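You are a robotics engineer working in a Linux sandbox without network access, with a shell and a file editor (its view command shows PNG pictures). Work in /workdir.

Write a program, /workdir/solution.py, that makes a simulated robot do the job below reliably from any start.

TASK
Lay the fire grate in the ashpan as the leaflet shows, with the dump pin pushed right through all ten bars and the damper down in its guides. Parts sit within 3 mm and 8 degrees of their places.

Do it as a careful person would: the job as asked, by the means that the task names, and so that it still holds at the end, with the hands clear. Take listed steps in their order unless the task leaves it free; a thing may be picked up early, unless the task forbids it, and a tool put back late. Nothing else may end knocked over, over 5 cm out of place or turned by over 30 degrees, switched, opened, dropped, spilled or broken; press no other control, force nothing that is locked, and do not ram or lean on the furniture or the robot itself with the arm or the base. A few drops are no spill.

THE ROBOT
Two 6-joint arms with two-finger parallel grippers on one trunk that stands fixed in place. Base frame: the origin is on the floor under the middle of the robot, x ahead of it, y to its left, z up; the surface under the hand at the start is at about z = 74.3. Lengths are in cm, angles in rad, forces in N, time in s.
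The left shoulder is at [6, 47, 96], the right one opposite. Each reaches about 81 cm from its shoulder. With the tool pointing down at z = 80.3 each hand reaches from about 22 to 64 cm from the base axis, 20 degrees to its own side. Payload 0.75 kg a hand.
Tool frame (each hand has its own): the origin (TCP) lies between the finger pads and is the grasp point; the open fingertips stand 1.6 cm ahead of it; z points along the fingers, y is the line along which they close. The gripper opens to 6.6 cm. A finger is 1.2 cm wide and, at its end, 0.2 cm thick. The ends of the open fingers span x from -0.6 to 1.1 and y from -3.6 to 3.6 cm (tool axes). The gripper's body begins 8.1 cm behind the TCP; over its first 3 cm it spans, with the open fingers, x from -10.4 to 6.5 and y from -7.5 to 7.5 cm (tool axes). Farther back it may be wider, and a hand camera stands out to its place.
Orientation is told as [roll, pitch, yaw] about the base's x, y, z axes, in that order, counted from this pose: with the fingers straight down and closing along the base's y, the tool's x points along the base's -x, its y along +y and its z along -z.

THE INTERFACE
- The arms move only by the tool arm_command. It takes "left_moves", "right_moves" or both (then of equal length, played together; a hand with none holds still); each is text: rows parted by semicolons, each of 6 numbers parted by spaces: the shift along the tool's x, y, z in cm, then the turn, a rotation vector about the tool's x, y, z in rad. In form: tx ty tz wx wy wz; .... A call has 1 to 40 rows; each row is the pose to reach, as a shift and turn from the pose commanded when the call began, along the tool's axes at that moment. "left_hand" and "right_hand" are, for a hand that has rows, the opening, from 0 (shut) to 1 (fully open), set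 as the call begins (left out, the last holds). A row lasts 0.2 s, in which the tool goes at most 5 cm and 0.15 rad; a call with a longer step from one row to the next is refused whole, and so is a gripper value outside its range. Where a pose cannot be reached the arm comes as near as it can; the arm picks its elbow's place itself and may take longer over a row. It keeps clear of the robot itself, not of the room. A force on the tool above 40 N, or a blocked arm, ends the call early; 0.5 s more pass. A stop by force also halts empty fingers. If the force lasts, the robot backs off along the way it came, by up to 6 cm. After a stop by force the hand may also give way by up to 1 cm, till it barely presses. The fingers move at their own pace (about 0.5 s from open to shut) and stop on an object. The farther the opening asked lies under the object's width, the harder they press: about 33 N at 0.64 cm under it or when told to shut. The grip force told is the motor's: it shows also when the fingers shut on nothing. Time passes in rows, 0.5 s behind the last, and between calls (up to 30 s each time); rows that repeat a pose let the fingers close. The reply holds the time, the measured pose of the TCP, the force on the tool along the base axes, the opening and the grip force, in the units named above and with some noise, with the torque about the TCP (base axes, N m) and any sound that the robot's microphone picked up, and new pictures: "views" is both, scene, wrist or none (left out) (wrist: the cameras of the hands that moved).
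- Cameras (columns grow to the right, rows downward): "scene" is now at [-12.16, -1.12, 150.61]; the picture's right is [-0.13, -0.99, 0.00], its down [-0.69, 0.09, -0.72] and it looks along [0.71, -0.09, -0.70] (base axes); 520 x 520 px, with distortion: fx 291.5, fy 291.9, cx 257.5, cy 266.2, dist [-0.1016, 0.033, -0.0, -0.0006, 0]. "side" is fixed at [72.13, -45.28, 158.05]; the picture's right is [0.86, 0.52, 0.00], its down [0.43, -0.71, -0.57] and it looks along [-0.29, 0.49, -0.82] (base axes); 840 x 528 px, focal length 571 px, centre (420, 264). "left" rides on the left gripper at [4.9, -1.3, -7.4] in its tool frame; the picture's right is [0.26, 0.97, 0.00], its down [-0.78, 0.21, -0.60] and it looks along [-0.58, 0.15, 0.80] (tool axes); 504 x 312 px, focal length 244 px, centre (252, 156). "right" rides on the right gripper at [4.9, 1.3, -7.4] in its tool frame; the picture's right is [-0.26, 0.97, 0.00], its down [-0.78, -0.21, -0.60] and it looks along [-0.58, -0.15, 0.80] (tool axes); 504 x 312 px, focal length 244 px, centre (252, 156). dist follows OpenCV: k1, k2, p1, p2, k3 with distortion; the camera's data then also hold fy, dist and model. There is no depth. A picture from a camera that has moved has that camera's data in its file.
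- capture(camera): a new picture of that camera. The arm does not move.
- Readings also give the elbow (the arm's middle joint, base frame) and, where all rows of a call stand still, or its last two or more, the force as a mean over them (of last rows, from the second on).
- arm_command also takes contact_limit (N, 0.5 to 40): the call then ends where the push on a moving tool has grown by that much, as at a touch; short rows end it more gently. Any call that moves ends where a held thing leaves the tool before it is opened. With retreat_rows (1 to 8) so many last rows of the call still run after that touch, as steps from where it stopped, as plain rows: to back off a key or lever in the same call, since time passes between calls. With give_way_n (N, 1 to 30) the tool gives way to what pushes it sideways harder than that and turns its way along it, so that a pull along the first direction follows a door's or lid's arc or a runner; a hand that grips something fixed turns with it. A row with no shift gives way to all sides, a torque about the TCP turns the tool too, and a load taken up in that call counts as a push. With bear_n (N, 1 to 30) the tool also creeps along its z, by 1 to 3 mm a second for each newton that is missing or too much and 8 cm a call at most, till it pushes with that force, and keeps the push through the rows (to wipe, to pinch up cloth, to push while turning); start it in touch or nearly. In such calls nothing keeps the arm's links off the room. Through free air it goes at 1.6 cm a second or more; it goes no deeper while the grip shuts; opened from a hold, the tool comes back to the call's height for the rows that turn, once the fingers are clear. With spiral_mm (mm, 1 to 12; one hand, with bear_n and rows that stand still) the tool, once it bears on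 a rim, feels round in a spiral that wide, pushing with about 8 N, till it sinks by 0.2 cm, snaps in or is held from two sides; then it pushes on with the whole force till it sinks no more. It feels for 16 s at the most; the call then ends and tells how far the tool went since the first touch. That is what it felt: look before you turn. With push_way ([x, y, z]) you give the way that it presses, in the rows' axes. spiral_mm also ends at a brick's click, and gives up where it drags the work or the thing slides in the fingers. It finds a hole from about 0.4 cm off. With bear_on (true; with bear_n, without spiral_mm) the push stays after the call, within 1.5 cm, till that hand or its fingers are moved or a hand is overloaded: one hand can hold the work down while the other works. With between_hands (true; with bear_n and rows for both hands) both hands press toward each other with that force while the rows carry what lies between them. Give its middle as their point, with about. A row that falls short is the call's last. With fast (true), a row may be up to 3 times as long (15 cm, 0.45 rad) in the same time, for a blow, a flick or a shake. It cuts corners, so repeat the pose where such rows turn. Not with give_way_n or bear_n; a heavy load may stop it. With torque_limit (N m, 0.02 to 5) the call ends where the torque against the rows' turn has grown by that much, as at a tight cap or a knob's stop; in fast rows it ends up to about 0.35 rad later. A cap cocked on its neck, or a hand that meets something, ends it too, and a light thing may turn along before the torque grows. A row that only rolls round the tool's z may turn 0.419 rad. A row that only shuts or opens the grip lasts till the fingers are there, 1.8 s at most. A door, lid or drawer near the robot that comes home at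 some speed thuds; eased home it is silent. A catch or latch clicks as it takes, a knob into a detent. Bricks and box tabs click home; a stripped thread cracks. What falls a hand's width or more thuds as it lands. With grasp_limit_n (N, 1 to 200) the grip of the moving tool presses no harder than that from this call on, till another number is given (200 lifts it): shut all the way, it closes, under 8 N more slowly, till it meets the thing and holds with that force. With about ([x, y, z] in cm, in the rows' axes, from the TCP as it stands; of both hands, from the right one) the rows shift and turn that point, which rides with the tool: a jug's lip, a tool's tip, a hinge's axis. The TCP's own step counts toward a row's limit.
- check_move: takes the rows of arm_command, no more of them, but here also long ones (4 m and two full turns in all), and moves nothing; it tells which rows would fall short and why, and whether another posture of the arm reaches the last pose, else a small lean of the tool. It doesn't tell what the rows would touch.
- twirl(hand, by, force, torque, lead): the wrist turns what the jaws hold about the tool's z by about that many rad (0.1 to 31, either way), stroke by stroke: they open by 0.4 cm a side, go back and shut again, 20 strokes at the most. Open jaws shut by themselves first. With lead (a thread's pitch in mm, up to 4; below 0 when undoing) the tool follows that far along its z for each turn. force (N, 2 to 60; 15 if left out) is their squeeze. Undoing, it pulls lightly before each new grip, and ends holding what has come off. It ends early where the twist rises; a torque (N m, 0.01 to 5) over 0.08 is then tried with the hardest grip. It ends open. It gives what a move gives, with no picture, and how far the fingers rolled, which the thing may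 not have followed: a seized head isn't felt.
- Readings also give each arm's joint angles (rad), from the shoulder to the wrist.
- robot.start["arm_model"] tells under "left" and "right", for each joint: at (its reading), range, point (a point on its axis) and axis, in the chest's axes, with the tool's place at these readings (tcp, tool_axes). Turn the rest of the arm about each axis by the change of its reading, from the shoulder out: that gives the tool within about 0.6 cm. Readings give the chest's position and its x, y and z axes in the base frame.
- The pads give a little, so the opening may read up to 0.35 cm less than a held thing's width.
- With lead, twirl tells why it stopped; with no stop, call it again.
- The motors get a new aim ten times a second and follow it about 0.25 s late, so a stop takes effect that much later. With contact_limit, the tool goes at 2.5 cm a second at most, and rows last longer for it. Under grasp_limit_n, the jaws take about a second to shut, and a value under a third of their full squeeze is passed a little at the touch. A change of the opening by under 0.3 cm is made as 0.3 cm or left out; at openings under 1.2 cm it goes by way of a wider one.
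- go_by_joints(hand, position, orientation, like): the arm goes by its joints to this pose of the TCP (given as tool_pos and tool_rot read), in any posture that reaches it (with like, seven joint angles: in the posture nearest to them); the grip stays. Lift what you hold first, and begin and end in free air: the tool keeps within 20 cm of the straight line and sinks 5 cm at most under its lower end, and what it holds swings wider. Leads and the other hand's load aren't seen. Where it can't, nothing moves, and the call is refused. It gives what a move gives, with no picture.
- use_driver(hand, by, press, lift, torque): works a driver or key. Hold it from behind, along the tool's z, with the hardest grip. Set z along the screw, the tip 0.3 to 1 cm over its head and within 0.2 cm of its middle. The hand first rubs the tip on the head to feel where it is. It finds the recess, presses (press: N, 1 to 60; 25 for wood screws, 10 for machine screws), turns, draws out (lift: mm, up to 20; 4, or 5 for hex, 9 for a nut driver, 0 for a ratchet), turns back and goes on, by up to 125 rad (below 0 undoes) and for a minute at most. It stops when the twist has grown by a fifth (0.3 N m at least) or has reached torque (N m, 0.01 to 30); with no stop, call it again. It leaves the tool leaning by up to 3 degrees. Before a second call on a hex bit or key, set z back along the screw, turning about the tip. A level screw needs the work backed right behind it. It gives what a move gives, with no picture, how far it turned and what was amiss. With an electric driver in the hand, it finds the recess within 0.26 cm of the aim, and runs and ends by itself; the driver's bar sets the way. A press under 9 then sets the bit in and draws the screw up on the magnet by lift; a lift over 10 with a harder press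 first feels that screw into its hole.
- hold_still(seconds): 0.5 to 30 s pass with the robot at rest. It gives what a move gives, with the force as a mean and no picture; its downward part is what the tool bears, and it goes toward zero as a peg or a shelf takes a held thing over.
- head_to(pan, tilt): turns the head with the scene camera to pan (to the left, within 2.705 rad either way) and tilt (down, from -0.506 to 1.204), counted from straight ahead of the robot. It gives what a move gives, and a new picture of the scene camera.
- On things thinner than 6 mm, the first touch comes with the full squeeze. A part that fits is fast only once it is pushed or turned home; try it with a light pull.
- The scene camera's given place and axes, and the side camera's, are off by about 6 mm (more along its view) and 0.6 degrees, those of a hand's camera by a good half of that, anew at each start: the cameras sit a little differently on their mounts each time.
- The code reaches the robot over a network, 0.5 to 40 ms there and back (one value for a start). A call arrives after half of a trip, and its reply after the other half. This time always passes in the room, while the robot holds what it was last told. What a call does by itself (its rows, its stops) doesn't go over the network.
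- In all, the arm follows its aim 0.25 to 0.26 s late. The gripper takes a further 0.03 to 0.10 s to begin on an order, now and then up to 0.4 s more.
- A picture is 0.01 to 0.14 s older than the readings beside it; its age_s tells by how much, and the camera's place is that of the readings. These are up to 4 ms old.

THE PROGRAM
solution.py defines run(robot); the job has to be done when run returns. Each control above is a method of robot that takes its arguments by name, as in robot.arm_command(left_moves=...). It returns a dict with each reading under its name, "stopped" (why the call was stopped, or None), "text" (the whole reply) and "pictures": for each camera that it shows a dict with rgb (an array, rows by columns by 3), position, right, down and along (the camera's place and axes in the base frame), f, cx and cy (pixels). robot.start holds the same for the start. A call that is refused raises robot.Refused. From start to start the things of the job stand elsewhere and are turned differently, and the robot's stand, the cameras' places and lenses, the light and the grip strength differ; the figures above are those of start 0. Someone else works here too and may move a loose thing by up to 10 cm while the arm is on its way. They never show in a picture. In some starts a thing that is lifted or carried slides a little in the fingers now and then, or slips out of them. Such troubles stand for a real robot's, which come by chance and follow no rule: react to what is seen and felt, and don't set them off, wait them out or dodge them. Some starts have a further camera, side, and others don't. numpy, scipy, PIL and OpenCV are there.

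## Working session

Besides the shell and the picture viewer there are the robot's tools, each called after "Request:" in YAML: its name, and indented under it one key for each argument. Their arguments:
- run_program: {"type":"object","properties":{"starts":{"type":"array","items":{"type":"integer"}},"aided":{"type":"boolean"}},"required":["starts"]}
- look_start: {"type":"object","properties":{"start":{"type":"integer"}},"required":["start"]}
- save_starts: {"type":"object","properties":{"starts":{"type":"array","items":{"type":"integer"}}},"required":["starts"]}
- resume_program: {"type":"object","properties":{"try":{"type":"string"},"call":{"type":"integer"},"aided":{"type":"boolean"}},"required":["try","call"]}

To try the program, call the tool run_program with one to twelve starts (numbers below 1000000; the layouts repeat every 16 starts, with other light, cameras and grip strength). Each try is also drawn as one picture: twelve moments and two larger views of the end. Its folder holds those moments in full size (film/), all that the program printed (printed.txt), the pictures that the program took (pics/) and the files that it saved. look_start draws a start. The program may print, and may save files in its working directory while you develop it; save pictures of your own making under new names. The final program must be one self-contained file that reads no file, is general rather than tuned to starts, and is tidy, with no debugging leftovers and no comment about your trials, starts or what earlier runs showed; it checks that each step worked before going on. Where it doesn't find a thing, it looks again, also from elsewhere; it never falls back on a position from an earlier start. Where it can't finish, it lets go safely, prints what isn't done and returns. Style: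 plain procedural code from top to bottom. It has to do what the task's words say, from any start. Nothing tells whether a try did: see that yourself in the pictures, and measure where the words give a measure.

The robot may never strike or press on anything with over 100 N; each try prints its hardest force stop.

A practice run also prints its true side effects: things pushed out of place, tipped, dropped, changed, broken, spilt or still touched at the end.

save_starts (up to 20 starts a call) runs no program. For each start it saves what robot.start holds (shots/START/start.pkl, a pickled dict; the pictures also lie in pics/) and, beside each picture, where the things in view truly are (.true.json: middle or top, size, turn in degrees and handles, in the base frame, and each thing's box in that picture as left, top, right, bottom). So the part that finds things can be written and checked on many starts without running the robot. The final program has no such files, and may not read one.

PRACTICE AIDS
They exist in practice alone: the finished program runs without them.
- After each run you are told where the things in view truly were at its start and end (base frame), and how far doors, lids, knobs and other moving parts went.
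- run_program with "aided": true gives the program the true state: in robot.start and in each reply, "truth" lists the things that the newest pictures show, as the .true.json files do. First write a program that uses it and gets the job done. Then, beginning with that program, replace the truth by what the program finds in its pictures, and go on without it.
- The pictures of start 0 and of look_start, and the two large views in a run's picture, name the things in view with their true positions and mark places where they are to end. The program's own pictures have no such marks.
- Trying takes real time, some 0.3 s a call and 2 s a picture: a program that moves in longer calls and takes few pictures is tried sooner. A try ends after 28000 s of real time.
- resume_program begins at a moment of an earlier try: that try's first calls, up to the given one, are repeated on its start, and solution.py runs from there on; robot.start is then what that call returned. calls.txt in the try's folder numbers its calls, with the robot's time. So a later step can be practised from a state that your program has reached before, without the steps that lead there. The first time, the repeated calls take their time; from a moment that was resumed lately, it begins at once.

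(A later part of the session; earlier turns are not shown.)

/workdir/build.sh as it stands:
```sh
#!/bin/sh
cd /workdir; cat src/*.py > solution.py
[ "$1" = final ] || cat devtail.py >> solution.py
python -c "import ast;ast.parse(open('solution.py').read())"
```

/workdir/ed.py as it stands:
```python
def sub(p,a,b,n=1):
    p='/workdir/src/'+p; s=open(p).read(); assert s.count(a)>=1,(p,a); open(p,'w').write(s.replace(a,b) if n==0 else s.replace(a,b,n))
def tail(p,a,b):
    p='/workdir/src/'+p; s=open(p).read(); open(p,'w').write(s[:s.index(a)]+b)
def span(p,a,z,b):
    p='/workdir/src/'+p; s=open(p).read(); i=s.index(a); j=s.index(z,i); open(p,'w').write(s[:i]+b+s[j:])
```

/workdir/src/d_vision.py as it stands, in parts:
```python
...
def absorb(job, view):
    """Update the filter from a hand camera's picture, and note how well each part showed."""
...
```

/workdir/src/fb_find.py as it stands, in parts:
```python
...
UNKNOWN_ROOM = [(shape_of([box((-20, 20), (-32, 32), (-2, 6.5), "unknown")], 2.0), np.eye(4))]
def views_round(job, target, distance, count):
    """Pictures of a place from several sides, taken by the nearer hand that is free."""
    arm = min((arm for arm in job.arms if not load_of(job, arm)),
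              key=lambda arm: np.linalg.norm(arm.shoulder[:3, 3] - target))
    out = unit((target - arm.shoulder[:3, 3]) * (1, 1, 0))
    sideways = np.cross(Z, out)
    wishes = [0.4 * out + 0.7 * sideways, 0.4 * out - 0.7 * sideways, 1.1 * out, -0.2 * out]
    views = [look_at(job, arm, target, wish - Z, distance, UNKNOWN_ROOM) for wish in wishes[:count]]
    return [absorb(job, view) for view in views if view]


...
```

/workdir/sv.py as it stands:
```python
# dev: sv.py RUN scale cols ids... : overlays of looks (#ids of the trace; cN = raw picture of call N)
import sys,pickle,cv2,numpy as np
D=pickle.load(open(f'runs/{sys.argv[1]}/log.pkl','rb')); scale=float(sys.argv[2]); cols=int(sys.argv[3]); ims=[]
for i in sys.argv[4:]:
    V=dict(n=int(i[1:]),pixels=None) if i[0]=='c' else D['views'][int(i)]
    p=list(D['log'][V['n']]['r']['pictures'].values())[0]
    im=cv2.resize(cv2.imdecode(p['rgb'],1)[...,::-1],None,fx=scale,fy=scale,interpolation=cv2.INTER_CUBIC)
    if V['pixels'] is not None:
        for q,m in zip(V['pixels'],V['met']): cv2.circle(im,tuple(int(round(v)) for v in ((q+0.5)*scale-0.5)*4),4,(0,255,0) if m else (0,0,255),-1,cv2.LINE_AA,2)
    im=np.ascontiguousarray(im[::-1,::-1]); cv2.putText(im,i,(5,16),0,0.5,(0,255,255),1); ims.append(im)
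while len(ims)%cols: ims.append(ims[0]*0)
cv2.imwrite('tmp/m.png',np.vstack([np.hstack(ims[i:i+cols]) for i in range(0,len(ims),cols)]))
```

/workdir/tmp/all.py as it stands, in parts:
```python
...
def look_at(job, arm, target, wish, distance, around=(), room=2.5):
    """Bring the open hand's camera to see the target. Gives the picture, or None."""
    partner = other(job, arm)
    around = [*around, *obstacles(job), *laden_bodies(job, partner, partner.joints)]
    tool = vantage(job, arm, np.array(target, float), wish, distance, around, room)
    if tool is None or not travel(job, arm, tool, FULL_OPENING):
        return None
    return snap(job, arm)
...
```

```bash
cd /workdir && ./build.sh && wc solution.py && free -m && df -h /workdir | tail -1 && du -sh runs
```

```text
  2066  12799 101104 solution.py
               total        used        free      shared  buff/cache   available
Mem:            3984         272        3800          13          71        3712
Swap:              0           0           0
/dev/vda        252G  2.8G   79G   4% /
854M	runs
```

Request:
run_program:
  starts: [0,1,2,4]
  aided: true

```text
start 0: the program ran to its end; ended at 4124 s after 1315 calls; force stops 0; side effects: none; picture: runs/018_start0/film.png
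truly, at the start (base frame, cm): notched bearer middle [58.5, 13.5, 77.4], turned -90.0 degrees; notched bearer middle [58.5, -13.5, 77.4], turned -90.0 degrees; fire bar middle [46.0, 12.8, 76.7], turned -90.0 degrees; fire bar middle [46.0, 15.7, 76.7], turned -90.0 degrees; fire bar middle [46.0, 18.6, 76.7], turned -90.0 degrees; fire bar middle [46.0, 21.5, 76.7], turned -90.0 degrees; fire bar middle [46.0, 24.4, 76.7], turned -90.0 degrees; fire bar middle [46.0, -12.8, 76.7], turned -90.0 degrees; fire bar middle [46.0, -15.7, 76.7], turned -90.0 degrees; fire bar middle [46.0, -18.6, 76.7], turned -90.0 degrees; fire bar middle [46.0, -21.5, 76.7], turned -90.0 degrees; fire bar middle [46.0, -24.4, 76.7], turned -90.0 degrees; damper middle [32.9, -10.9, 77.4], turned 52.0 degrees; dump pin middle [33.4, 13.5, 77.2], turned 0.0 degrees; ashpan middle [45.6, 0.0, 79.0], turned -90.0 degrees; grate kit board middle [46.0, 0.0, 75.9], turned -90.0 degrees
truly, at the end (base frame, cm): notched bearer middle [50.3, -0.4, 79.6], turned -91.0 degrees; notched bearer middle [42.4, -0.3, 79.6], turned -92.0 degrees; fire bar middle [46.3, 12.6, 76.7], turned -90.0 degrees; fire bar middle [46.3, 15.5, 76.7], turned -90.0 degrees; fire bar middle [46.4, 18.4, 76.7], turned -90.0 degrees; fire bar middle [46.4, 21.3, 76.7], turned -90.0 degrees; fire bar middle [46.4, 24.2, 76.7], turned -90.0 degrees; fire bar middle [46.2, -13.0, 76.7], turned -90.0 degrees; fire bar middle [46.2, -15.9, 76.7], turned -90.0 degrees; fire bar middle [46.2, -18.8, 76.7], turned -90.0 degrees; fire bar middle [46.2, -21.7, 76.7], turned -90.0 degrees; fire bar middle [46.2, -24.6, 76.7], turned -90.0 degrees; damper middle [33.2, -11.0, 77.4], turned 52.0 degrees; dump pin middle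 [33.8, 13.4, 77.2], turned 0.0 degrees; engine lamp middle [32.3, 45.0, 77.3], turned -90.0 degrees; grease cup middle [32.5, 38.5, 75.8], turned -90.0 degrees
0.03)), (0, 79, np.float64(-0.89)), (0, 237, np.float64(-1.25))]
set down bearer 1
search bearer 1 False [-3.718 -0.235  5.224  0.344 -0.003 -0.013] [(0, 209, 1.0), (0, 188, 1.0), (0, 188, 1.0), (0, 76, np.float64(1.0))]
search damper 14 False [-11.55  -15.      2.2     0.     -0.035   0.   ] [(0, 0, np.float64(-0.03)), (0, 0, np.float64(-0.03)), (0, 89, np.float64(1.0)), (0, 40, 1.0)]
set down bearer 1
search bearer 1 False [-3.71  -0.244  5.214  0.344 -0.004 -0.013] [(0, 176, 1.0), (0, 215, np.float64(1.0)), (0, 219, np.float64(1.0)), (0, 169, 1.0)]
search damper 14 False [-11.55  -15.      2.2     0.     -0.035   0.   ] [(0, 0, np.float64(-0.03)), (0, 0, np.float64(-0.03)), (0, 63, np.float64(-1.24)), (0, 0, np.float64(-1.22))]
set down bearer 1
search bearer 1 False [-3.702 -0.254  5.183  0.344 -0.004 -0.013] [(0, 82, 1.0), (0, 90, 1.0), (0, 236, 1.0), (0, 127, 1.0)]
search damper 14 False [-11.55  -15.      2.2     0.     -0.035   0.   ] [(0, 0, np.float64(-0.03)), (0, 0, np.float64(-0.03)), (0, 72, np.float64(-1.23)), (0, 180, np.float64(-1.25))]
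set down bearer 1
search bearer 1 False [-3.702 -0.263  5.163  0.344 -0.004 -0.013] [(0, 43, 1.0), (0, 32, 1.0), (0, 153, 1.0), (0, 107, 1.0)]
search damper 14 False [-11.55  -15.      2.2     0.     -0.035   0.   ] [(0, 0, np.float64(-0.03)), (0, 0, np.float64(-0.03)), (0, 55, np.float64(-1.01)), (0, 72, np.float64(-1.22))]
set down bearer 1
search bearer 1 False [-3.69  -0.271  5.151  0.343 -0.004 -0.015] [(0, 180, 1.0), (0, 133, 1.0), (0, 116, 1.0), (0, 156, np.float64(1.0))]
search damper 14 False [-11.55  -15.      2.2     0.     -0.035   0.   ] [(0, 0, np.float64(-0.03)), (0, 0, np.float64(-0.03)), (0, 77, np.float64(-1.24)), (0, 94, np.float64(-1.25))]
set down bearer 1
search bearer 1 False [-3.681 -0.281  5.141  0.343 -0.004 -0.014] [(0, 64, 1.0), (0, 109, np.float64(1.0)), (0, 65, 1.0), (0, 104, 1.0)]
search damper 14 False [-11.55  -15.      2.2     0.     -0.035   0.   ] [(0, 0, np.float64(-0.03)), (0, 0, np.float64(-0.03)), (0, 68, np.float64(1.0)), (0, 236, np.float64(-1.2))]
set down bearer 1
search bearer 1 False [-3.682 -0.291  5.131  0.343 -0.004 -0.014] [(0, 93, 1.0), (0, 169, 1.0), (0, 150, np.float64(1.0)), (0, 40, 1.0)]
search damper 14 False [-11.55  -15.      2.2     0.     -0.035   0.   ] [(0, 0, np.float64(-0.03)), (0, 0, np.float64(-0.03)), (0, 38, np.float64(1.0)), (0, 104, np.float64(1.0))]
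set down bearer 1
Not done, still to be put in: bearer x 1, bar x 10, pin x 1, damper x 1

start 1: the program ran to its end; ended at 1857 s after 620 calls; force stops 0; side effects: none; picture: runs/018_start1/film.png
truly, at the start (base frame, cm): notched bearer middle [58.5, 13.5, 77.4], turned -90.0 degrees; notched bearer middle [58.5, -13.5, 77.4], turned -90.0 degrees; fire bar middle [46.0, 12.8, 76.7], turned -90.0 degrees; fire bar middle [46.0, 15.7, 76.7], turned -90.0 degrees; fire bar middle [46.0, 18.6, 76.7], turned -90.0 degrees; fire bar middle [46.0, 21.5, 76.7], turned -90.0 degrees; fire bar middle [46.0, 24.4, 76.7], turned -90.0 degrees; fire bar middle [46.0, -12.8, 76.7], turned -90.0 degrees; fire bar middle [46.0, -15.7, 76.7], turned -90.0 degrees; fire bar middle [46.0, -18.6, 76.7], turned -90.0 degrees; fire bar middle [46.0, -21.5, 76.7], turned -90.0 degrees; fire bar middle [46.0, -24.4, 76.7], turned -90.0 degrees; damper middle [30.8, -11.3, 76.0], turned 93.0 degrees; dump pin middle [33.4, 13.5, 77.2], turned 0.0 degrees; safety valve middle [40.5, 31.5, 76.9], turned -90.0 degrees; grease cup middle [32.5, 31.5, 75.8], turned -90.0 degrees
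truly, at the end (base frame, cm): notched bearer middle [36.7, 14.7, 77.4], turned -90.0 degrees; notched bearer middle [50.3, 0.0, 79.6], turned -90.0 degrees; fire bar middle [46.0, 12.8, 76.7], turned -90.0 degrees; fire bar middle [46.0, 15.7, 76.7], turned -90.0 degrees; fire bar middle [46.0, 18.6, 76.7], turned -90.0 degrees; fire bar middle [46.0, 21.5, 76.7], turned -90.0 degrees; fire bar middle [46.0, 24.4, 76.7], turned -90.0 degrees; fire bar middle [46.0, -12.8, 76.7], turned -90.0 degrees; fire bar middle [46.0, -15.7, 76.7], turned -90.0 degrees; fire bar middle [46.0, -18.6, 76.7], turned -90.0 degrees; fire bar middle [46.0, -21.5, 76.7], turned -90.0 degrees; fire bar middle [46.0, -24.4, 76.7], turned -90.0 degrees; damper middle [30.8, -11.3, 76.0], turned 93.0 degrees; dump pin middle [33.4, 13.5, 77.2], turned 0.0 degrees; engine lamp middle [32.3, 45.0, 77.3], turned -90.0 degrees; grease cup middle [32.5, 38.5, 75.8], turned -90.0 degrees
right 0:0.87/875 1:0.94/216 2:0.77/92 3:0.89/277 4:0.89/273 5:0.93/222 6:0.82/228 7:0.98/126 8:0.88/17 9:1.00/15 10:0.96/27 11:1.00/42 12:0.71/45 13:0.93/91 14:0.06/211
left 0:0.85/921 1:0.81/107 2:0.90/322 3:1.00/6 4:1.00/9 5:0.96/25 6:1.00/36 7:0.59/37 8:0.93/273 9:0.93/282 10:0.85/286 11:0.88/181 12:0.99/110 13:0.95/180 14:0.00/0
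search damper 14 False [-11.55  -15.      2.2     0.     -0.035   0.   ] [(0, 0, np.float64(-0.03)), (0, 0, np.float64(-0.03)), (0, 0, np.float64(-1.19)), (0, 16, np.float64(-1.23))]
bearer 1 True 2.2 rr [-0.02 -0.05  0.01]
search damper 14 False [-11.55  -15.      2.2     0.     -0.035   0.   ] [(0, 0, np.float64(-0.03)), (0, 0, np.float64(-0.03)), (0, 208, np.float64(-1.07)), (0, 0, np.float64(-1.25))]
bearer 2 False 2.0 ll 
search bearer 2 False [-3.914  0.731 10.158 -0.357  0.025  0.007] [(0, 4, 1.0), (0, 8, 1.0), (0, 24, 1.0), (0, 116, 1.0)]
search damper 14 False [-11.55  -15.      2.2     0.     -0.035   0.   ] [(0, 0, np.float64(-0.03)), (0, 0, np.float64(-0.03)), (0, 36, np.float64(-1.23)), (0, 33, np.float64(-1.24))]
no plan bearer
search bearer 2 False [-9.302 14.898  2.5   -0.003  0.02   0.007] [(0, 0, np.float64(0.57)), (0, 253, np.float64(1.0)), (0, 202, np.float64(1.0)), (0, 197, 1.0)]
search damper 14 False [-11.55  -15.      2.2     0.     -0.035   0.   ] [(0, 0, np.float64(-0.03)), (0, 0, np.float64(-0.03)), (0, 116, 1.0), (0, 184, 1.0)]
no plan bearer
search bearer 2 False [-9.302 14.898  2.5   -0.003  0.02   0.007] [(0, 0, np.float64(0.57)), (0, 216, np.float64(1.0)), (0, 238, np.float64(1.0)), (0, 188, np.float64(1.0))]
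search damper 14 False [-11.55  -15.      2.2     0.     -0.035   0.   ] [(0, 0, np.float64(-0.03)), (0, 0, np.float64(-0.03)), (0, 100, np.float64(-1.2)), (0, 48, np.float64(-1.19))]
no plan bearer
Not done, still to be put in: bearer x 1, bar x 10, pin x 1, damper x 1

start 2: the program ran to its end; ended at 9051 s after 3030 calls; force stops 0; side effects: none; picture: runs/018_start2/film.png
truly, at the start (base frame, cm): notched bearer middle [58.5, 8.5, 77.4], turned -90.0 degrees; notched bearer middle [58.5, -18.5, 77.4], turned -90.0 degrees; fire bar middle [46.0, 7.8, 76.7], turned -90.0 degrees; fire bar middle [46.0, 10.7, 76.7], turned -90.0 degrees; fire bar middle [46.0, 13.6, 76.7], turned -90.0 degrees; fire bar middle [46.0, 16.5, 76.7], turned -90.0 degrees; fire bar middle [46.0, 19.4, 76.7], turned -90.0 degrees; fire bar middle [46.0, -17.8, 76.7], turned -90.0 degrees; fire bar middle [46.0, -20.7, 76.7], turned -90.0 degrees; fire bar middle [46.0, -23.6, 76.7], turned -90.0 degrees; fire bar middle [46.0, -26.5, 76.7], turned -90.0 degrees; fire bar middle [46.0, -29.4, 76.7], turned -90.0 degrees; damper middle [27.9, -19.4, 75.7], turned -40.0 degrees; dump pin middle [33.4, 8.5, 77.2], turned 0.0 degrees; ashpan middle [45.6, -5.0, 79.0], turned -90.0 degrees; grate kit board middle [46.0, -5.0, 75.9], turned -90.0 degrees
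truly, at the end (base frame, cm): notched bearer middle [42.0, -5.0, 79.6], turned -90.0 degrees; notched bearer middle [50.0, -5.0, 79.6], turned -90.0 degrees; fire bar middle [46.0, -10.8, 81.3], turned 90.0 degrees; fire bar middle [46.0, -12.5, 81.3], turned 90.0 degrees; fire bar middle [45.9, -4.2, 81.3], turned -90.0 degrees; fire bar middle [46.1, -2.5, 81.3], turned -90.0 degrees; fire bar middle [46.0, -0.9, 81.3], turned -90.0 degrees; fire bar middle [46.1, -5.9, 81.3], turned -90.0 degrees; fire bar middle [45.8, -20.7, 76.7], turned -90.0 degrees; fire bar middle [45.9, -7.5, 81.3], turned -90.0 degrees; fire bar middle [45.7, -25.6, 76.7], turned -90.0 degrees; fire bar middle [46.0, -9.1, 81.3], turned -90.0 degrees; damper middle [27.9, -19.4, 75.7], turned -40.0 degrees; dump pin middle [33.4, 8.5, 77.2], turned 0.0 degrees; engine lamp middle [32.3, 40.0, 77.3], turned -90.0 degrees; grease cup middle [32.5, 33.5, 75.8], turned -90.0 degrees
p.float64(0.0)), (0, 0, np.float64(0.0)), (0, 0, np.float64(0.0))]
search bar 6 False [ -0.247 -21.581   4.655   0.003   0.005   0.005] [(0, 0, 1.0), (0, 0, np.float64(0.0)), (0, 0, np.float64(0.0)), (0, 0, np.float64(0.0))]
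search damper 14 False [-11.55  -15.      2.2     0.     -0.035   0.   ] [(0, 0, np.float64(-0.03)), (0, 0, np.float64(-0.03)), (0, 168, 1.0), (0, 340, 1.0)]
bar 11 True 3.3 ll [ 0.01 -0.04  0.03]
search bar 4 False [ -0.276 -15.667   4.265   0.002   0.012   0.002] [(0, 0, np.float64(1.0)), (0, 0, np.float64(0.0)), (0, 0, np.float64(0.0)), (0, 0, np.float64(0.0))]
search bar 6 False [ -0.247 -21.581   4.655   0.003   0.005   0.005] [(0, 0, 1.0), (0, 0, np.float64(0.0)), (0, 0, np.float64(0.0)), (0, 0, np.float64(0.0))]
search damper 14 False [-11.55  -15.      2.2     0.     -0.035   0.   ] [(0, 0, np.float64(-0.03)), (0, 0, np.float64(-0.03)), (0, 135, 1.0), (0, 240, 1.0)]
bar 12 True 2.4 ll [-0.01 -0.04  0.04]
search bar 4 False [ -0.276 -15.667   4.265   0.002   0.012   0.002] [(0, 0, np.float64(1.0)), (0, 0, np.float64(0.0)), (0, 0, np.float64(0.0)), (0, 0, np.float64(0.0))]
search bar 6 False [ -0.247 -21.581   4.655   0.003   0.005   0.005] [(0, 0, 1.0), (0, 0, np.float64(0.0)), (0, 0, np.float64(0.0)), (0, 0, np.float64(0.0))]
search damper 14 False [-11.55  -15.      2.2     0.     -0.035   0.   ] [(0, 0, np.float64(-0.03)), (0, 0, np.float64(-0.03)), (0, 249, 1.0), (0, 136, 1.0)]
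no plan bar
search bar 4 False [ -0.276 -15.667   4.265   0.002   0.012   0.002] [(0, 0, np.float64(1.0)), (0, 0, np.float64(0.0)), (0, 0, np.float64(0.0)), (0, 0, np.float64(0.0))]
search bar 6 False [ -0.247 -21.581   4.655   0.003   0.005   0.005] [(0, 0, 1.0), (0, 0, np.float64(0.0)), (0, 0, np.float64(0.0)), (0, 0, np.float64(0.0))]
search damper 14 False [-11.55  -15.      2.2     0.     -0.035   0.   ] [(0, 0, np.float64(-0.03)), (0, 0, np.float64(-0.03)), (0, 152, 1.0), (0, 148, 1.0)]
no plan bar
search bar 4 False [ -0.276 -15.667   4.265   0.002   0.012   0.002] [(0, 0, np.float64(1.0)), (0, 0, np.float64(0.0)), (0, 0, np.float64(0.0)), (0, 0, np.float64(0.0))]
search bar 6 False [ -0.247 -21.581   4.655   0.003   0.005   0.005] [(0, 0, 1.0), (0, 0, np.float64(0.0)), (0, 0, np.float64(0.0)), (0, 0, np.float64(0.0))]
search damper 14 False [-11.55  -15.      2.2     0.     -0.035   0.   ] [(0, 0, np.float64(-0.03)), (0, 0, np.float64(-0.03)), (0, 292, 1.0), (0, 339, 1.0)]
no plan bar
Not done, still to be put in: bar x 2, pin x 1, damper x 1

start 4: the program ran to its end; ended at 5116 s after 1836 calls; force stops 14, the hardest at 40 N; side effects: none; picture: runs/018_start4/film.png
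truly, at the start (base frame, cm): notched bearer middle [68.5, 18.5, 77.4], turned -90.0 degrees; notched bearer middle [68.5, -8.5, 77.4], turned -90.0 degrees; fire bar middle [56.0, 17.8, 76.7], turned -90.0 degrees; fire bar middle [56.0, 20.7, 76.7], turned -90.0 degrees; fire bar middle [56.0, 23.6, 76.7], turned -90.0 degrees; fire bar middle [56.0, 26.5, 76.7], turned -90.0 degrees; fire bar middle [56.0, 29.4, 76.7], turned -90.0 degrees; fire bar middle [56.0, -7.8, 76.7], turned -90.0 degrees; fire bar middle [56.0, -10.7, 76.7], turned -90.0 degrees; fire bar middle [56.0, -13.6, 76.7], turned -90.0 degrees; fire bar middle [56.0, -16.5, 76.7], turned -90.0 degrees; fire bar middle [56.0, -19.4, 76.7], turned -90.0 degrees; damper middle [37.5, -2.6, 75.1], turned -110.0 degrees; dump pin middle [43.4, 18.5, 77.2], turned 0.0 degrees; grease cup middle [42.5, 36.5, 75.8], turned -90.0 degrees; safety valve middle [50.5, 36.5, 76.9], turned -90.0 degrees
truly, at the end (base frame, cm): notched bearer middle [60.0, 5.1, 79.6], turned -90.0 degrees; notched bearer middle [52.0, 5.0, 79.6], turned -90.0 degrees; fire bar middle [56.1, 5.9, 81.3], turned -90.0 degrees; fire bar middle [56.0, 7.6, 81.3], turned -90.0 degrees; fire bar middle [55.9, 9.3, 81.3], turned -90.0 degrees; fire bar middle [55.9, 10.9, 81.3], turned -90.0 degrees; fire bar middle [55.9, 12.5, 81.3], turned -90.0 degrees; fire bar middle [55.9, 4.3, 81.3], turned -90.0 degrees; fire bar middle [56.1, 2.6, 81.3], turned -90.0 degrees; fire bar middle [56.0, 1.0, 81.3], turned -90.0 degrees; fire bar middle [56.1, -0.7, 81.3], turned -90.0 degrees; fire bar middle [56.0, -2.4, 81.3], turned -90.0 degrees; damper middle [37.5, -2.6, 75.1], turned -110.0 degrees; dump pin middle [56.0, 2.6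, 81.2], turned 0.0 degrees; grease cup middle [42.5, 43.5, 75.8], turned -90.0 degrees; grease cup middle [42.5, 36.5, 75.8], turned -90.0 degrees
rch damper 14 False [-11.55  -15.      2.2     0.     -0.035   0.   ] [(0, 0, np.float64(-0.03)), (0, 0, np.float64(-0.03)), (0, 140, 1.0), (0, 168, np.float64(-1.25))]
bar 6 True 3.8 rr [-0.02  0.02 -0.  ]
search damper 14 False [-11.55  -15.      2.2     0.     -0.035   0.   ] [(0, 0, np.float64(-0.03)), (0, 0, np.float64(-0.03)), (0, 56, np.float64(-1.19)), (0, 144, 1.0)]
bar 7 True 3.2 rr [-0.11 -0.   -0.01]
search damper 14 False [-11.55  -15.      2.2     0.     -0.035   0.   ] [(0, 0, np.float64(-0.03)), (0, 0, np.float64(-0.03)), (0, 12, np.float64(-1.22)), (0, 44, np.float64(-1.24))]
bar 8 True 4.9 ll [-0.01  0.01  0.  ]
search damper 14 False [-11.55  -15.      2.2     0.     -0.035   0.   ] [(0, 0, np.float64(-0.03)), (0, 0, np.float64(-0.03)), (0, 52, np.float64(-1.13)), (0, 228, np.float64(-1.23))]
bar 9 True 2.9 ll [-0.03  0.07 -0.  ]
search damper 14 False [-11.55  -15.      2.2     0.     -0.035   0.   ] [(0, 0, np.float64(-0.03)), (0, 0, np.float64(-0.03)), (0, 60, np.float64(1.0)), (0, 16, np.float64(1.0))]
bar 10 True 3.5 ll [-0.01  0.02  0.01]
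search damper 14 False [-11.55  -15.      2.2     0.     -0.035   0.   ] [(0, 0, np.float64(-0.03)), (0, 0, np.float64(-0.03)), (0, 64, 1.0), (0, 0, np.float64(-1.25))]
bar 11 True 2.2 ll [ 0.02 -0.01  0.01]
search damper 14 False [-11.55  -15.      2.2     0.     -0.035   0.   ] [(0, 0, np.float64(-0.03)), (0, 0, np.float64(-0.03)), (0, 0, np.float64(-1.23)), (0, 0, np.float64(-1.25))]
bar 12 True 2.3 ll [-0.01  0.   -0.  ]
search damper 14 False [-11.55  -15.      2.2     0.     -0.035   0.   ] [(0, 0, np.float64(-0.03)), (0, 0, np.float64(-0.03)), (0, 0, np.float64(-1.25)), (0, 0, np.float64(-1.24))]
pin 13 False 0.5 rr [-0.05 -1.48  0.12]
search pin 13 False [-0.049 -1.255  5.938 -0.015  0.26   0.017] [(0, 295, np.float64(-1.25)), (0, 244, np.float64(-1.25)), (0, 0, np.float64(-1.24)), (0, 404, np.float64(1.0))]
search damper 14 False [-11.55  -15.      2.2     0.     -0.035   0.   ] [(0, 0, np.float64(-0.03)), (0, 0, np.float64(-0.03)), (0, 0, np.float64(-1.25)), (0, 36, np.float64(-1.24))]
no plan pin
search pin 13 False [-0.055 -1.273  5.943 -0.016  0.26   0.016] [(0, 68, 1.0), (0, 96, 1.0), (0, 116, np.float64(-1.25)), (0, 116, np.float64(-1.25))]
search damper 14 False [-11.55  -15.      2.2     0.     -0.035   0.   ] [(0, 0, np.float64(-0.03)), (0, 0, np.float64(-0.03)), (0, 32, np.float64(-1.24)), (0, 28, np.float64(-1.25))]
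no plan pin
Not done, still to be put in: pin x 1, damper x 1
```

```bash
cd /workdir && python - <<'E'
from ed import *
sub('fb_find.py','''    views = [look_at(job, arm, target, wish - Z, distance, UNKNOWN_ROOM) for wish in wishes[:count]]
    return [absorb(job, view) for view in views if view]
''','''    views = []
    for wish in wishes[:count]:
        view = look_at(job, arm, target, wish - Z, distance, UNKNOWN_ROOM)
        if view:
            views.append(absorb(job, view))
    return views
''')
E
for s in 0 1 2 4; do echo == $s; grep -v "^search damper" runs/018_start$s/printed.txt | cut -c1-170 | head -24; done; du -sh runs/018*
```

```text
== 0
right 0:0.88/864 1:0.91/222 2:0.79/132 3:0.90/225 4:0.89/237 5:0.87/248 6:0.81/198 7:0.97/111 8:0.91/23 9:0.93/30 10:0.97/33 11:0.96/26 12:0.68/25 13:0.94/83 14:0.08/232
left 0:0.90/976 1:0.89/132 2:0.95/367 3:1.00/23 4:1.00/9 5:0.94/18 6:1.00/34 7:0.69/35 8:0.96/298 9:0.92/317 10:0.91/295 11:0.90/237 12:1.00/122 13:0.92/214 14:0.00/0
bearer 2 True 2.0 ll [-0.01 -0.01  0.04]
bearer 1 False 2.2 rr 
search bearer 1 False [-4.041 -0.057  5.323  0.345 -0.002  0.002] [(0, 72, np.float64(1.0)), (0, 76, 1.0), (0, 116, np.float64(1.0)), (0, 164, np.float64(1.0))]
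set down bearer 1
search bearer 1 False [-3.916 -0.083  5.307  0.346 -0.003 -0.003] [(0, 52, 1.0), (0, 113, 1.0), (0, 140, np.float64(1.0)), (0, 120, 1.0)]
set down bearer 1
search bearer 1 False [-3.853 -0.137  5.288  0.346 -0.003 -0.005] [(0, 152, np.float64(1.0)), (0, 108, 1.0), (0, 74, 1.0), (0, 169, np.float64(1.0))]
set down bearer 1
search bearer 1 False [-3.797 -0.167  5.269  0.346 -0.004 -0.008] [(0, 192, 1.0), (0, 98, 1.0), (0, 129, np.float64(1.0)), (0, 92, 1.0)]
set down bearer 1
search bearer 1 False [-3.78  -0.187  5.259  0.346 -0.004 -0.008] [(0, 133, 1.0), (0, 106, 1.0), (0, 72, 1.0), (0, 157, np.float64(1.0))]
set down bearer 1
search bearer 1 False [-3.761 -0.206  5.235  0.344 -0.005 -0.009] [(0, 65, 1.0), (0, 258, np.float64(1.0)), (0, 255, np.float64(1.0)), (0, 151, 1.0)]
set down bearer 1
search bearer 1 False [-3.739 -0.205  5.245  0.344 -0.005 -0.011] [(0, 136, 1.0), (0, 152, np.float64(1.0)), (0, 164, np.float64(1.0)), (0, 140, 1.0)]
set down bearer 1
search bearer 1 False [-3.731 -0.225  5.235  0.344 -0.005 -0.011] [(0, 48, 1.0), (0, 177, 1.0), (0, 177, 1.0), (0, 152, np.float64(1.0))]
set down bearer 1
search bearer 1 False [-3.718 -0.235  5.224  0.344 -0.003 -0.013] [(0, 209, 1.0), (0, 188, 1.0), (0, 188, 1.0), (0, 76, np.float64(1.0))]
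set down bearer 1
search bearer 1 False [-3.71  -0.244  5.214  0.344 -0.004 -0.013] [(0, 176, 1.0), (0, 215, np.float64(1.0)), (0, 219, np.float64(1.0)), (0, 169, 1.0)]
set down bearer 1
== 1
right 0:0.87/875 1:0.94/216 2:0.77/92 3:0.89/277 4:0.89/273 5:0.93/222 6:0.82/228 7:0.98/126 8:0.88/17 9:1.00/15 10:0.96/27 11:1.00/42 12:0.71/45 13:0.93/91 14:0.06/211
left 0:0.85/921 1:0.81/107 2:0.90/322 3:1.00/6 4:1.00/9 5:0.96/25 6:1.00/36 7:0.59/37 8:0.93/273 9:0.93/282 10:0.85/286 11:0.88/181 12:0.99/110 13:0.95/180 14:0.00/0
bearer 1 True 2.2 rr [-0.02 -0.05  0.01]
bearer 2 False 2.0 ll 
search bearer 2 False [-3.914  0.731 10.158 -0.357  0.025  0.007] [(0, 4, 1.0), (0, 8, 1.0), (0, 24, 1.0), (0, 116, 1.0)]
no plan bearer
search bearer 2 False [-9.302 14.898  2.5   -0.003  0.02   0.007] [(0, 0, np.float64(0.57)), (0, 253, np.float64(1.0)), (0, 202, np.float64(1.0)), (0, 197, 1.0)]
no plan bearer
search bearer 2 False [-9.302 14.898  2.5   -0.003  0.02   0.007] [(0, 0, np.float64(0.57)), (0, 216, np.float64(1.0)), (0, 238, np.float64(1.0)), (0, 188, np.float64(1.0
no plan bearer
Not done, still to be put in: bearer x 1, bar x 10, pin x 1, damper x 1
== 2
right 0:0.89/801 1:0.93/302 2:0.70/117 3:0.90/264 4:0.93/265 5:0.95/244 6:0.85/240 7:0.99/136 8:1.00/20 9:1.00/19 10:0.90/20 11:1.00/31 12:0.64/33 13:0.89/92 14:0.08/211
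left 0:0.83/942 1:0.72/120 2:0.87/354 3:1.00/13 4:1.00/11 5:0.96/24 6:1.00/48 7:0.63/54 8:0.86/267 9:0.87/287 10:0.81/295 11:0.85/186 12:0.95/120 13:0.94/201 14:0.00/0
bearer 1 True 1.1 rr [-0.02 -0.05  0.02]
bearer 2 True 2.9 ll [-0.02  0.06 -0.07]
bar 3 True 1.4 rr [0.02 0.01 0.03]
bar 4 False 1.7 rr 
search bar 4 False [ -0.276 -15.667   4.265   0.002   0.012   0.002] [(0, 0, np.float64(1.0)), (0, 0, np.float64(0.0)), (0, 0, np.float64(0.0)), (0, 0, np.float64(-0.04))
bar 5 True 1.7 rr [-0.03 -0.04  0.  ]
search bar 4 False [ -0.276 -15.667   4.265   0.002   0.012   0.002] [(0, 0, np.float64(1.0)), (0, 0, np.float64(0.0)), (0, 0, np.float64(0.0)), (0, 0, np.float64(0.0))]
bar 6 False 1.8 rr 
search bar 4 False [ -0.276 -15.667   4.265   0.002   0.012   0.002] [(0, 0, np.float64(1.0)), (0, 0, np.float64(0.0)), (0, 0, np.float64(0.0)), (0, 0, np.float64(0.0))]
search bar 6 False [ -0.247 -21.581   4.655   0.003   0.005   0.005] [(0, 0, 1.0), (0, 0, np.float64(0.0)), (0, 0, np.float64(0.0)), (0, 0, np.float64(0.0))]
bar 7 True 1.8 rr [-0.03 -0.04  0.  ]
search bar 4 False [ -0.276 -15.667   4.265   0.002   0.012   0.002] [(0, 0, np.float64(1.0)), (0, 0, np.float64(0.0)), (0, 0, np.float64(0.0)), (0, 0, np.float64(0.0))]
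search bar 6 False [ -0.247 -21.581   4.655   0.003   0.005   0.005] [(0, 0, 1.0), (0, 0, np.float64(0.0)), (0, 0, np.float64(0.0)), (0, 0, np.float64(0.0))]
bar 8 True 8.9 lr [-0.01 -0.04  0.  ]
search bar 4 False [ -0.276 -15.667   4.265   0.002   0.012   0.002] [(0, 0, np.float64(1.0)), (0, 0, np.float64(0.0)), (0, 0, np.float64(0.0)), (0, 0, np.float64(0.0))]
search bar 6 False [ -0.247 -21.581   4.655   0.003   0.005   0.005] [(0, 0, 1.0), (0, 0, np.float64(0.0)), (0, 0, np.float64(0.0)), (0, 0, np.float64(0.0))]
bar 9 True 8.7 lr [-0.02 -0.01 -0.01]
search bar 4 False [ -0.276 -15.667   4.265   0.002   0.012   0.002] [(0, 0, np.float64(1.0)), (0, 0, np.float64(0.0)), (0, 0, np.float64(0.0)), (0, 0, np.float64(0.0))]
search bar 6 False [ -0.247 -21.581   4.655   0.003   0.005   0.005] [(0, 0, 1.0), (0, 0, np.float64(0.0)), (0, 0, np.float64(0.0)), (0, 0, np.float64(0.0))]
bar 10 True 3.6 ll [-0.02  0.01  0.04]
search bar 4 False [ -0.276 -15.667   4.265   0.002   0.012   0.002] [(0, 0, np.float64(1.0)), (0, 0, np.float64(0.0)), (0, 0, np.float64(0.0)), (0, 0, np.float64(0.0))]
search bar 6 False [ -0.247 -21.581   4.655   0.003   0.005   0.005] [(0, 0, 1.0), (0, 0, np.float64(0.0)), (0, 0, np.float64(0.0)), (0, 0, np.float64(0.0))]
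== 4
right 0:0.92/976 1:0.96/388 2:0.71/73 3:0.93/268 4:0.97/196 5:0.89/207 6:0.86/207 7:0.99/139 8:1.00/10 9:0.90/10 10:1.00/37 11:1.00/67 12:0.82/72 13:0.98/88 14:0.08/264
left 0:0.90/1001 1:0.86/100 2:0.94/315 3:0.89/9 4:1.00/7 5:0.96/27 6:1.00/51 7:0.78/59 8:0.97/291 9:0.93/302 10:0.96/290 11:0.98/162 12:1.00/128 13:0.83/203 14:0.00/0
bearer 2 True 3.2 ll [-0.04 -0.05  0.02]
bearer 1 False 6.6 rr 
bearer 1 False 0.8 rr 
set down bearer 1
bearer 1 True 0.7 rr [-0.02 -0.01  0.03]
bar 3 True 4.7 rr [-0.07 -0.   -0.01]
bar 4 True 5.9 rr [ 0.07  0.04 -0.01]
bar 5 True 4.8 rr [-0.01  0.05 -0.01]
bar 6 True 3.8 rr [-0.02  0.02 -0.  ]
bar 7 True 3.2 rr [-0.11 -0.   -0.01]
bar 8 True 4.9 ll [-0.01  0.01  0.  ]
bar 9 True 2.9 ll [-0.03  0.07 -0.  ]
bar 10 True 3.5 ll [-0.01  0.02  0.01]
bar 11 True 2.2 ll [ 0.02 -0.01  0.01]
bar 12 True 2.3 ll [-0.01  0.   -0.  ]
pin 13 False 0.5 rr [-0.05 -1.48  0.12]
search pin 13 False [-0.049 -1.255  5.938 -0.015  0.26   0.017] [(0, 295, np.float64(-1.25)), (0, 244, np.float64(-1.25)), (0, 0, np.float64(-1.24)), (0, 404, np.float64(
no plan pin
search pin 13 False [-0.055 -1.273  5.943 -0.016  0.26   0.016] [(0, 68, 1.0), (0, 96, 1.0), (0, 116, np.float64(-1.25)), (0, 116, np.float64(-1.25))]
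no plan pin
Not done, still to be put in: pin x 1, damper x 1
288M	runs/018_start0
141M	runs/018_start1
606M	runs/018_start2
421M	runs/018_start4
```

```bash
cd /workdir && grep -n "MARK" runs/018_start0/trace.txt | head -12; awk '/MARK bearer 1 lifted/{f=1} f{print; n++} n>48{exit}' runs/018_start0/trace.txt | cut -c1-220
```

```text
45:26 MARK search damper 14 cpu 11
102:100 MARK stock cpu 68
116:114 MARK bearer 2 lifted cpu 70
137:129 MARK search damper 14 cpu 73
194:201 MARK stock cpu 129
210:217 MARK bearer 1 lifted cpu 131
235:232 MARK search bearer 1 cpu 134
249:242 MARK search damper 14 cpu 148
319:300 MARK stock cpu 192
321:302 MARK search bearer 1 cpu 193
335:313 MARK search damper 14 cpu 206
405:371 MARK stock cpu 258
217 MARK bearer 1 lifted cpu 131
218 r carry/travel/go_to 13 tip [-3.94 -1.44  9.04] miss [-0.08 -0.18 -0.62] [-1  9  4  0 -1 -5] o 0.58 t 595.7 
220 l post_watcher/travel/go_to 40 tip [-2.73 13.68 16.53] miss [-0.03 -0.09 -0.19] [  0   4   3   8  -5 -11] o 6.6 t 605.7 
222 l lower_in/holding/spot LOOK 221 #100  [-0.02  0.02  0.01] 0:86/268 1:88/51 2:94/108 13:90/22
222       held bearer 1 at [-4.09  -0.207 10.002  0.136 -0.003 -0.004] change [ 0.119 -0.002 -0.701 -0.001 -0.132  0.   ] truth-est [ 0.09  0.51 -0.8 ]
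222 r lower_in/holding/spot LOOK 222 #101  [0.04 0.   0.01] 0:96/140 1:51/152 2:85/195 13:80/41
222       held bearer 1 at [-4.058  0.343 10.189  0.152 -0.005  0.001] change [-0.573  0.012  0.027 -0.    -0.017 -0.005] truth-est [ 0.06 -0.04 -0.99]
223 r lower_in/steer/glide 5 tip [-4.12 -2.12  6.13] miss [0.08 0.09 0.07] [  2   4 -11  -6   7   0] o 0.58 t 608.2 
224 r lower_in/steer/settle 1 tip [-4.02 -2.01  6.21] miss [-0.03 -0.02  0.04] [  0 -11  21   3 -20   3] o 0.58 t 609.4 
226 l lower_in/holding/spot LOOK 225 #102  [ 0.   -0.01  0.  ] 0:90/259 1:67/68 2:90/109 13:86/23
226       held bearer 1 at [-4.042  0.057  7.325 -0.01   0.002  0.005] change [ 0.     0.001  0.029  0.     0.007 -0.   ] truth-est [ 0.04 -0.26 -0.92]
226 r lower_in/holding/spot LOOK 226 #103  [ 0.01 -0.01  0.  ] 0:94/108 1:52/148 2:81/171 13:78/28
226       held bearer 1 at [-4.035  0.062  7.299 -0.009  0.003  0.008] change [-0.014  0.003  0.029 -0.001 -0.001 -0.002] truth-est [ 0.04 -0.26 -0.9 ]
227 r lower_in/steer/glide 7 tip [-4.07 -1.82  3.54] miss [ 0.03 -0.23 -0.43] [-3  7  0 -1  1  5] o 0.58 t 612.4 
228 r lower_in/steer/glide 1 tip [-4.07 -1.82  3.54] miss [ 0.04 -0.24 -0.43] [-2  9 -4 -6  5  5] o 0.58 t 613.5 
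229 r lower_in/steer/glide 1 tip [-4.06 -1.81  3.54] miss [ 0.03 -0.25 -0.44] [-2  9 -4 -5  6  3] o 0.58 t 614.7 
230 r lower_in/steer/glide 1 tip [-4.07 -1.81  3.53] miss [ 0.04 -0.25 -0.43] [-1  6  3 -6 -1  4] o 0.58 t 615.9 
232 l lower_in/holding/spot LOOK 231 #104  [-0.    0.    0.01] 0:89/247 1:58/74 2:91/109 13:90/22
232       held bearer 1 at [-4.062  0.266  4.64   0.002 -0.005  0.001] change [ 0.001 -0.002  0.024 -0.     0.005  0.001] truth-est [ 0.06 -0.27 -0.54]
232 r lower_in/holding/spot LOOK 232 #105  [-0.01 -0.03  0.01] 0:84/99 !1:33/151 2:78/106 13:74/27
232       held bearer 1 at [-4.066  0.242  4.641  0.    -0.004  0.001] change [-0.     0.     0.006 -0.     0.001 -0.   ] truth-est [ 0.07 -0.24 -0.54]
232 l lower_in/holding/spot LOOK 231 #106  [-0.    0.    0.01] 0:88/253 1:60/41 2:92/109 13:90/22
232       held bearer 1 at [-4.071 -0.055  5.325  0.347 -0.002  0.004] change [ 0.139  0.005 -0.733 -0.006 -0.347 -0.004] truth-est [ 0.07  0.06 -1.22]
232 r lower_in/holding/spot LOOK 232 #107  [ 0. -0.  0.] 0:86/100 !1:30/145 2:79/106 13:74/27
232       held bearer 1 at [-4.07  -0.057  5.327  0.347 -0.002  0.004] change [-0.001  0.001  0.001  0.    -0.    -0.   ] truth-est [ 0.07  0.06 -1.23]
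232 MARK search bearer 1 cpu 134
233 l look_at/travel/go_to 19 tip [-15.25   0.03  18.52] miss [0.23 0.02 0.13] [-2 -2  1 -6 -5  2] o 6.6 t 622.5 
236 l look_at/travel/go_to 24 tip [-1.07 10.49 18.63] miss [-0.05  0.02  0.04] [ 1 -2  3 -2 -1  7] o 6.6 t 629.6 
238 l look_at/travel/go_to 19 tip [-10.6    9.56  18.54] miss [-0.02  0.01 -0.45] [-1 11 -2  2  4 -4] o 6.6 t 634.5 
240 l look_at/travel/go_to 8 tip [-11.21   5.13  20.07] miss [ 0.14 -0.12  0.22] [ 1 -2 -2 -3 -7  7] o 6.6 t 637.2 
241 l take_stock/search/views_round LOOK 234 #108 NOT TAKEN [-0. -0. -0.] !0:31/179 !2:23/55 !7:0/22 !13:15/80
241       held bearer 1 at [-4.047 -0.055  5.322  0.345 -0.002  0.002] change [0. 0. 0. 0. 0. 0.] truth-est [ 0.05  0.06 -1.22]
241 l take_stock/search/views_round LOOK 237 #109 NOT TAKEN [-0. -0. -0.] !0:23/168 !2:37/54 !7:28/21 !13:6/81
241       held bearer 1 at [-4.047 -0.055  5.322  0.345 -0.002  0.002] change [0. 0. 0. 0. 0. 0.] truth-est [ 0.05  0.06 -1.22]
241 l take_stock/search/views_round LOOK 239 #110 NOT TAKEN [-0. -0. -0.] !0:25/180 !2:23/55 !7:40/22 !13:12/81
241       held bearer 1 at [-4.047 -0.055  5.322  0.345 -0.002  0.002] change [0. 0. 0. 0. 0. 0.] truth-est [ 0.05  0.06 -1.22]
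241 l take_stock/search/views_round LOOK 241 #111  [-0.02 -0.   -0.01] 0:73/188 2:87/55 7:100/22 13:94/78
241       held bearer 1 at [-4.041 -0.057  5.323  0.345 -0.002  0.002] change [ 0.001  0.     0.     0.     0.    -0.   ] truth-est [ 0.04  0.06 -1.22]
242 l carry/travel/go_to 18 tip [-19.27  40.23  25.49] miss [-0.05  0.06 -0.51] [-5 18  4  3  2 -8] o 6.6 t 653.4 
242 MARK search damper 14 cpu 148
244 l look_at/travel/go_to 32 tip [-23.02 -12.84  14.61] miss [0.03 0.02 0.15] [ 0  0 -6  2  9 -5] o 6.6 t 662.6 
247 l look_at/travel/go_to 33 tip [-16.28  -6.37  16.26] miss [-0.01  0.01 -0.06] [ 0  1  1  0  0 -3] o 6.6 t 671.3 
250 l look_at/travel/go_to 22 tip [-20.75  -4.62  12.28] miss [0.03 0.03 0.02] [ 0 -1  2 -2 -1  1] o 6.6 t 677.7 
252 l look_at/travel/go_to 15 tip [-22.91 -12.68  14.47] miss [-0.08 -0.14  0.29] [ 0 -2 -6  9  2 -4] o 6.6 t 681.8 
253 l take_stock/search/views_round LOOK 245 #112  [-0.1  -0.16  0.1 ] 0:83/118 2:88/35 3:100/22 4:100/21 5:93/31 6:96/32 7:100/28
253       held bearer 1 at [-4.005 -0.069  5.305  0.345 -0.001  0.   ] change [ 0.  0. -0.  0. -0. -0.] truth-est [ 0.    0.07 -1.2 ]
253 l take_stock/search/views_round LOOK 248 #113 NOT TAKEN [-0. -0. -0.] !0:9/117 !2:2/35 !3:19/21 !4:4/21 !5:3/31 !6:21/32 !7:10/28
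253       held bearer 1 at [-4.005 -0.069  5.305  0.345 -0.001  0.   ] change [0. 0. 0. 0. 0. 0.] truth-est [ 0.    0.07 -1.2 ]
253 l take_stock/search/views_round LOOK 251 #114 NOT TAKEN [-0. -0. -0.] !0:22/117 !2:5/35 !3:27/22 !4:9/21 !5:9/31 !6:6/32 !7:21/28
```

```bash
cd /workdir && awk '/MARK bearer 2 lifted/{f=1} f{print; n++} n>22{exit}' runs/018_start1/trace.txt | cut -c1-220
```

```text
215 MARK bearer 2 lifted cpu 129
217 r carry/travel/go_to 23 tip [-19.29 -40.08  24.87] miss [-0.04  0.17  0.07] [ 6  0 -2  2  2  8] o 6.57 t 603.4 
218 l carry/travel/go_to 13 tip [-3.76  1.77  9.01] miss [-0.07 -0.01 -0.58] [ 2 15 -9 -4  6  3] o 0.59 t 607.2 
220 r post_watcher/travel/go_to 21 tip [ -2.05 -13.41  16.13] miss [-0.07 -0.01 -0.1 ] [0 1 2 0 0 6] o 6.57 t 613.4 
222 r lower_in/holding/spot LOOK 221 #100  [-0.07 -0.03  0.01] 0:89/277 1:92/105 2:76/50
222       held bearer 2 at [-3.81   0.391 10.045 -0.132 -0.001  0.006] change [ 0.133  0.003 -0.685  0.001 -0.129 -0.001] 
222 l lower_in/holding/spot LOOK 222 #101  [-0.05 -0.01 -0.03] 0:94/149 1:73/198 !2:37/166
222       held bearer 2 at [-3.846  0.394 10.03  -0.134  0.001  0.009] change [ 0.006  0.014 -0.018  0.001 -0.002 -0.004] 
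222 r lower_in/holding/spot LOOK 221 #102  [-0.01 -0.    0.01] 0:88/273 1:90/106 2:80/30
222       held bearer 2 at [-3.838  0.69  10.489 -0.364  0.021  0.007] change [ 0.144  0.007 -0.524  0.022 -0.23  -0.002] 
222 l lower_in/holding/spot LOOK 222 #103  [-0.  0.  0.] 0:97/143 1:76/195 !2:17/154
222       held bearer 2 at [-3.839  0.692 10.491 -0.364  0.021  0.007] change [-0.     0.002  0.     0.     0.    -0.001] 
222 MARK search bearer 2 cpu 132
223 r look_at/travel/go_to 10 tip [ -0.82 -10.76  22.13] miss [ 0.   -0.02  0.34] [-2 -4 -4  3  4 -5] o 6.57 t 617.9 
226 r look_at/travel/go_to 31 tip [-14.73   1.83  23.68] miss [ 0.36  0.13 -0.08] [ -5   3   0   0 -13  -8] o 6.57 t 626.5 
228 r look_at/travel/go_to 13 tip [-9.96 -9.03 23.05] miss [-0.17  0.03 -0.27] [ 2  5  0 -1  5  8] o 6.57 t 630.1 
230 r look_at/travel/go_to 14 tip [-12.48  -0.48  24.64] miss [0.01 0.1  0.31] [ 2 -3 -4 -4 -1  6] o 6.57 t 634.1 
231 r take_stock/search/views_round LOOK 224 #104 NOT TAKEN [-0. -0. -0.] !0:28/189 !1:15/59 !3:46/26
231       held bearer 2 at [-3.923  0.728 10.156 -0.357  0.024  0.007] change [0. 0. 0. 0. 0. 0.] 
231 r take_stock/search/views_round LOOK 227 #105 NOT TAKEN [-0. -0. -0.] !0:22/189 !1:30/59 !3:23/26
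231       held bearer 2 at [-3.923  0.728 10.156 -0.357  0.024  0.007] change [0. 0. 0. 0. 0. 0.] 
231 r take_stock/search/views_round LOOK 229 #106 NOT TAKEN [-0. -0. -0.] !0:14/191 !1:20/59 !3:18/27
231       held bearer 2 at [-3.923  0.728 10.156 -0.357  0.024  0.007] change [0. 0. 0. 0. 0. 0.] 
```

```bash
cd /workdir && grep -n "LOOK" runs/018_start0/trace.txt | sed -n 96,101p | cut -c1-200; python sv.py 018_start0 1.6 2 99 100 101 102
```

```text
192:201 l take_stock/search/views_round LOOK 198 #95 NOT TAKEN [-0. -0. -0.] !0:11/157 !2:0/73 !8:10/60 !9:14/35 !11:10/30 !12:14/54 !13:21/23
193:201 l take_stock/search/views_round LOOK 201 #96  [ 0.02  0.01 -0.01] 0:94/155 2:85/74 8:96/60 9:100/35 11:96/30 12:94/54
196:205 r lay/grasp/spot LOOK 205 #97  [ 0.04 -0.03 -0.04] 0:66/30 1:60/191 3:98/69 4:96/66
199:208 r lay/grasp/spot LOOK 208 #98  [-0.   -0.03 -0.03] 1:60/224 3:100/51 4:94/59
208:217 r lift/holding/spot LOOK 217 #99  [-0.01 -0.03  0.02] 0:76/120 1:71/152 2:70/20 3:97/68 4:95/66
213:222 l lower_in/holding/spot LOOK 221 #100  [-0.02  0.02  0.01] 0:86/268 1:88/51 2:94/108 13:90/22
```

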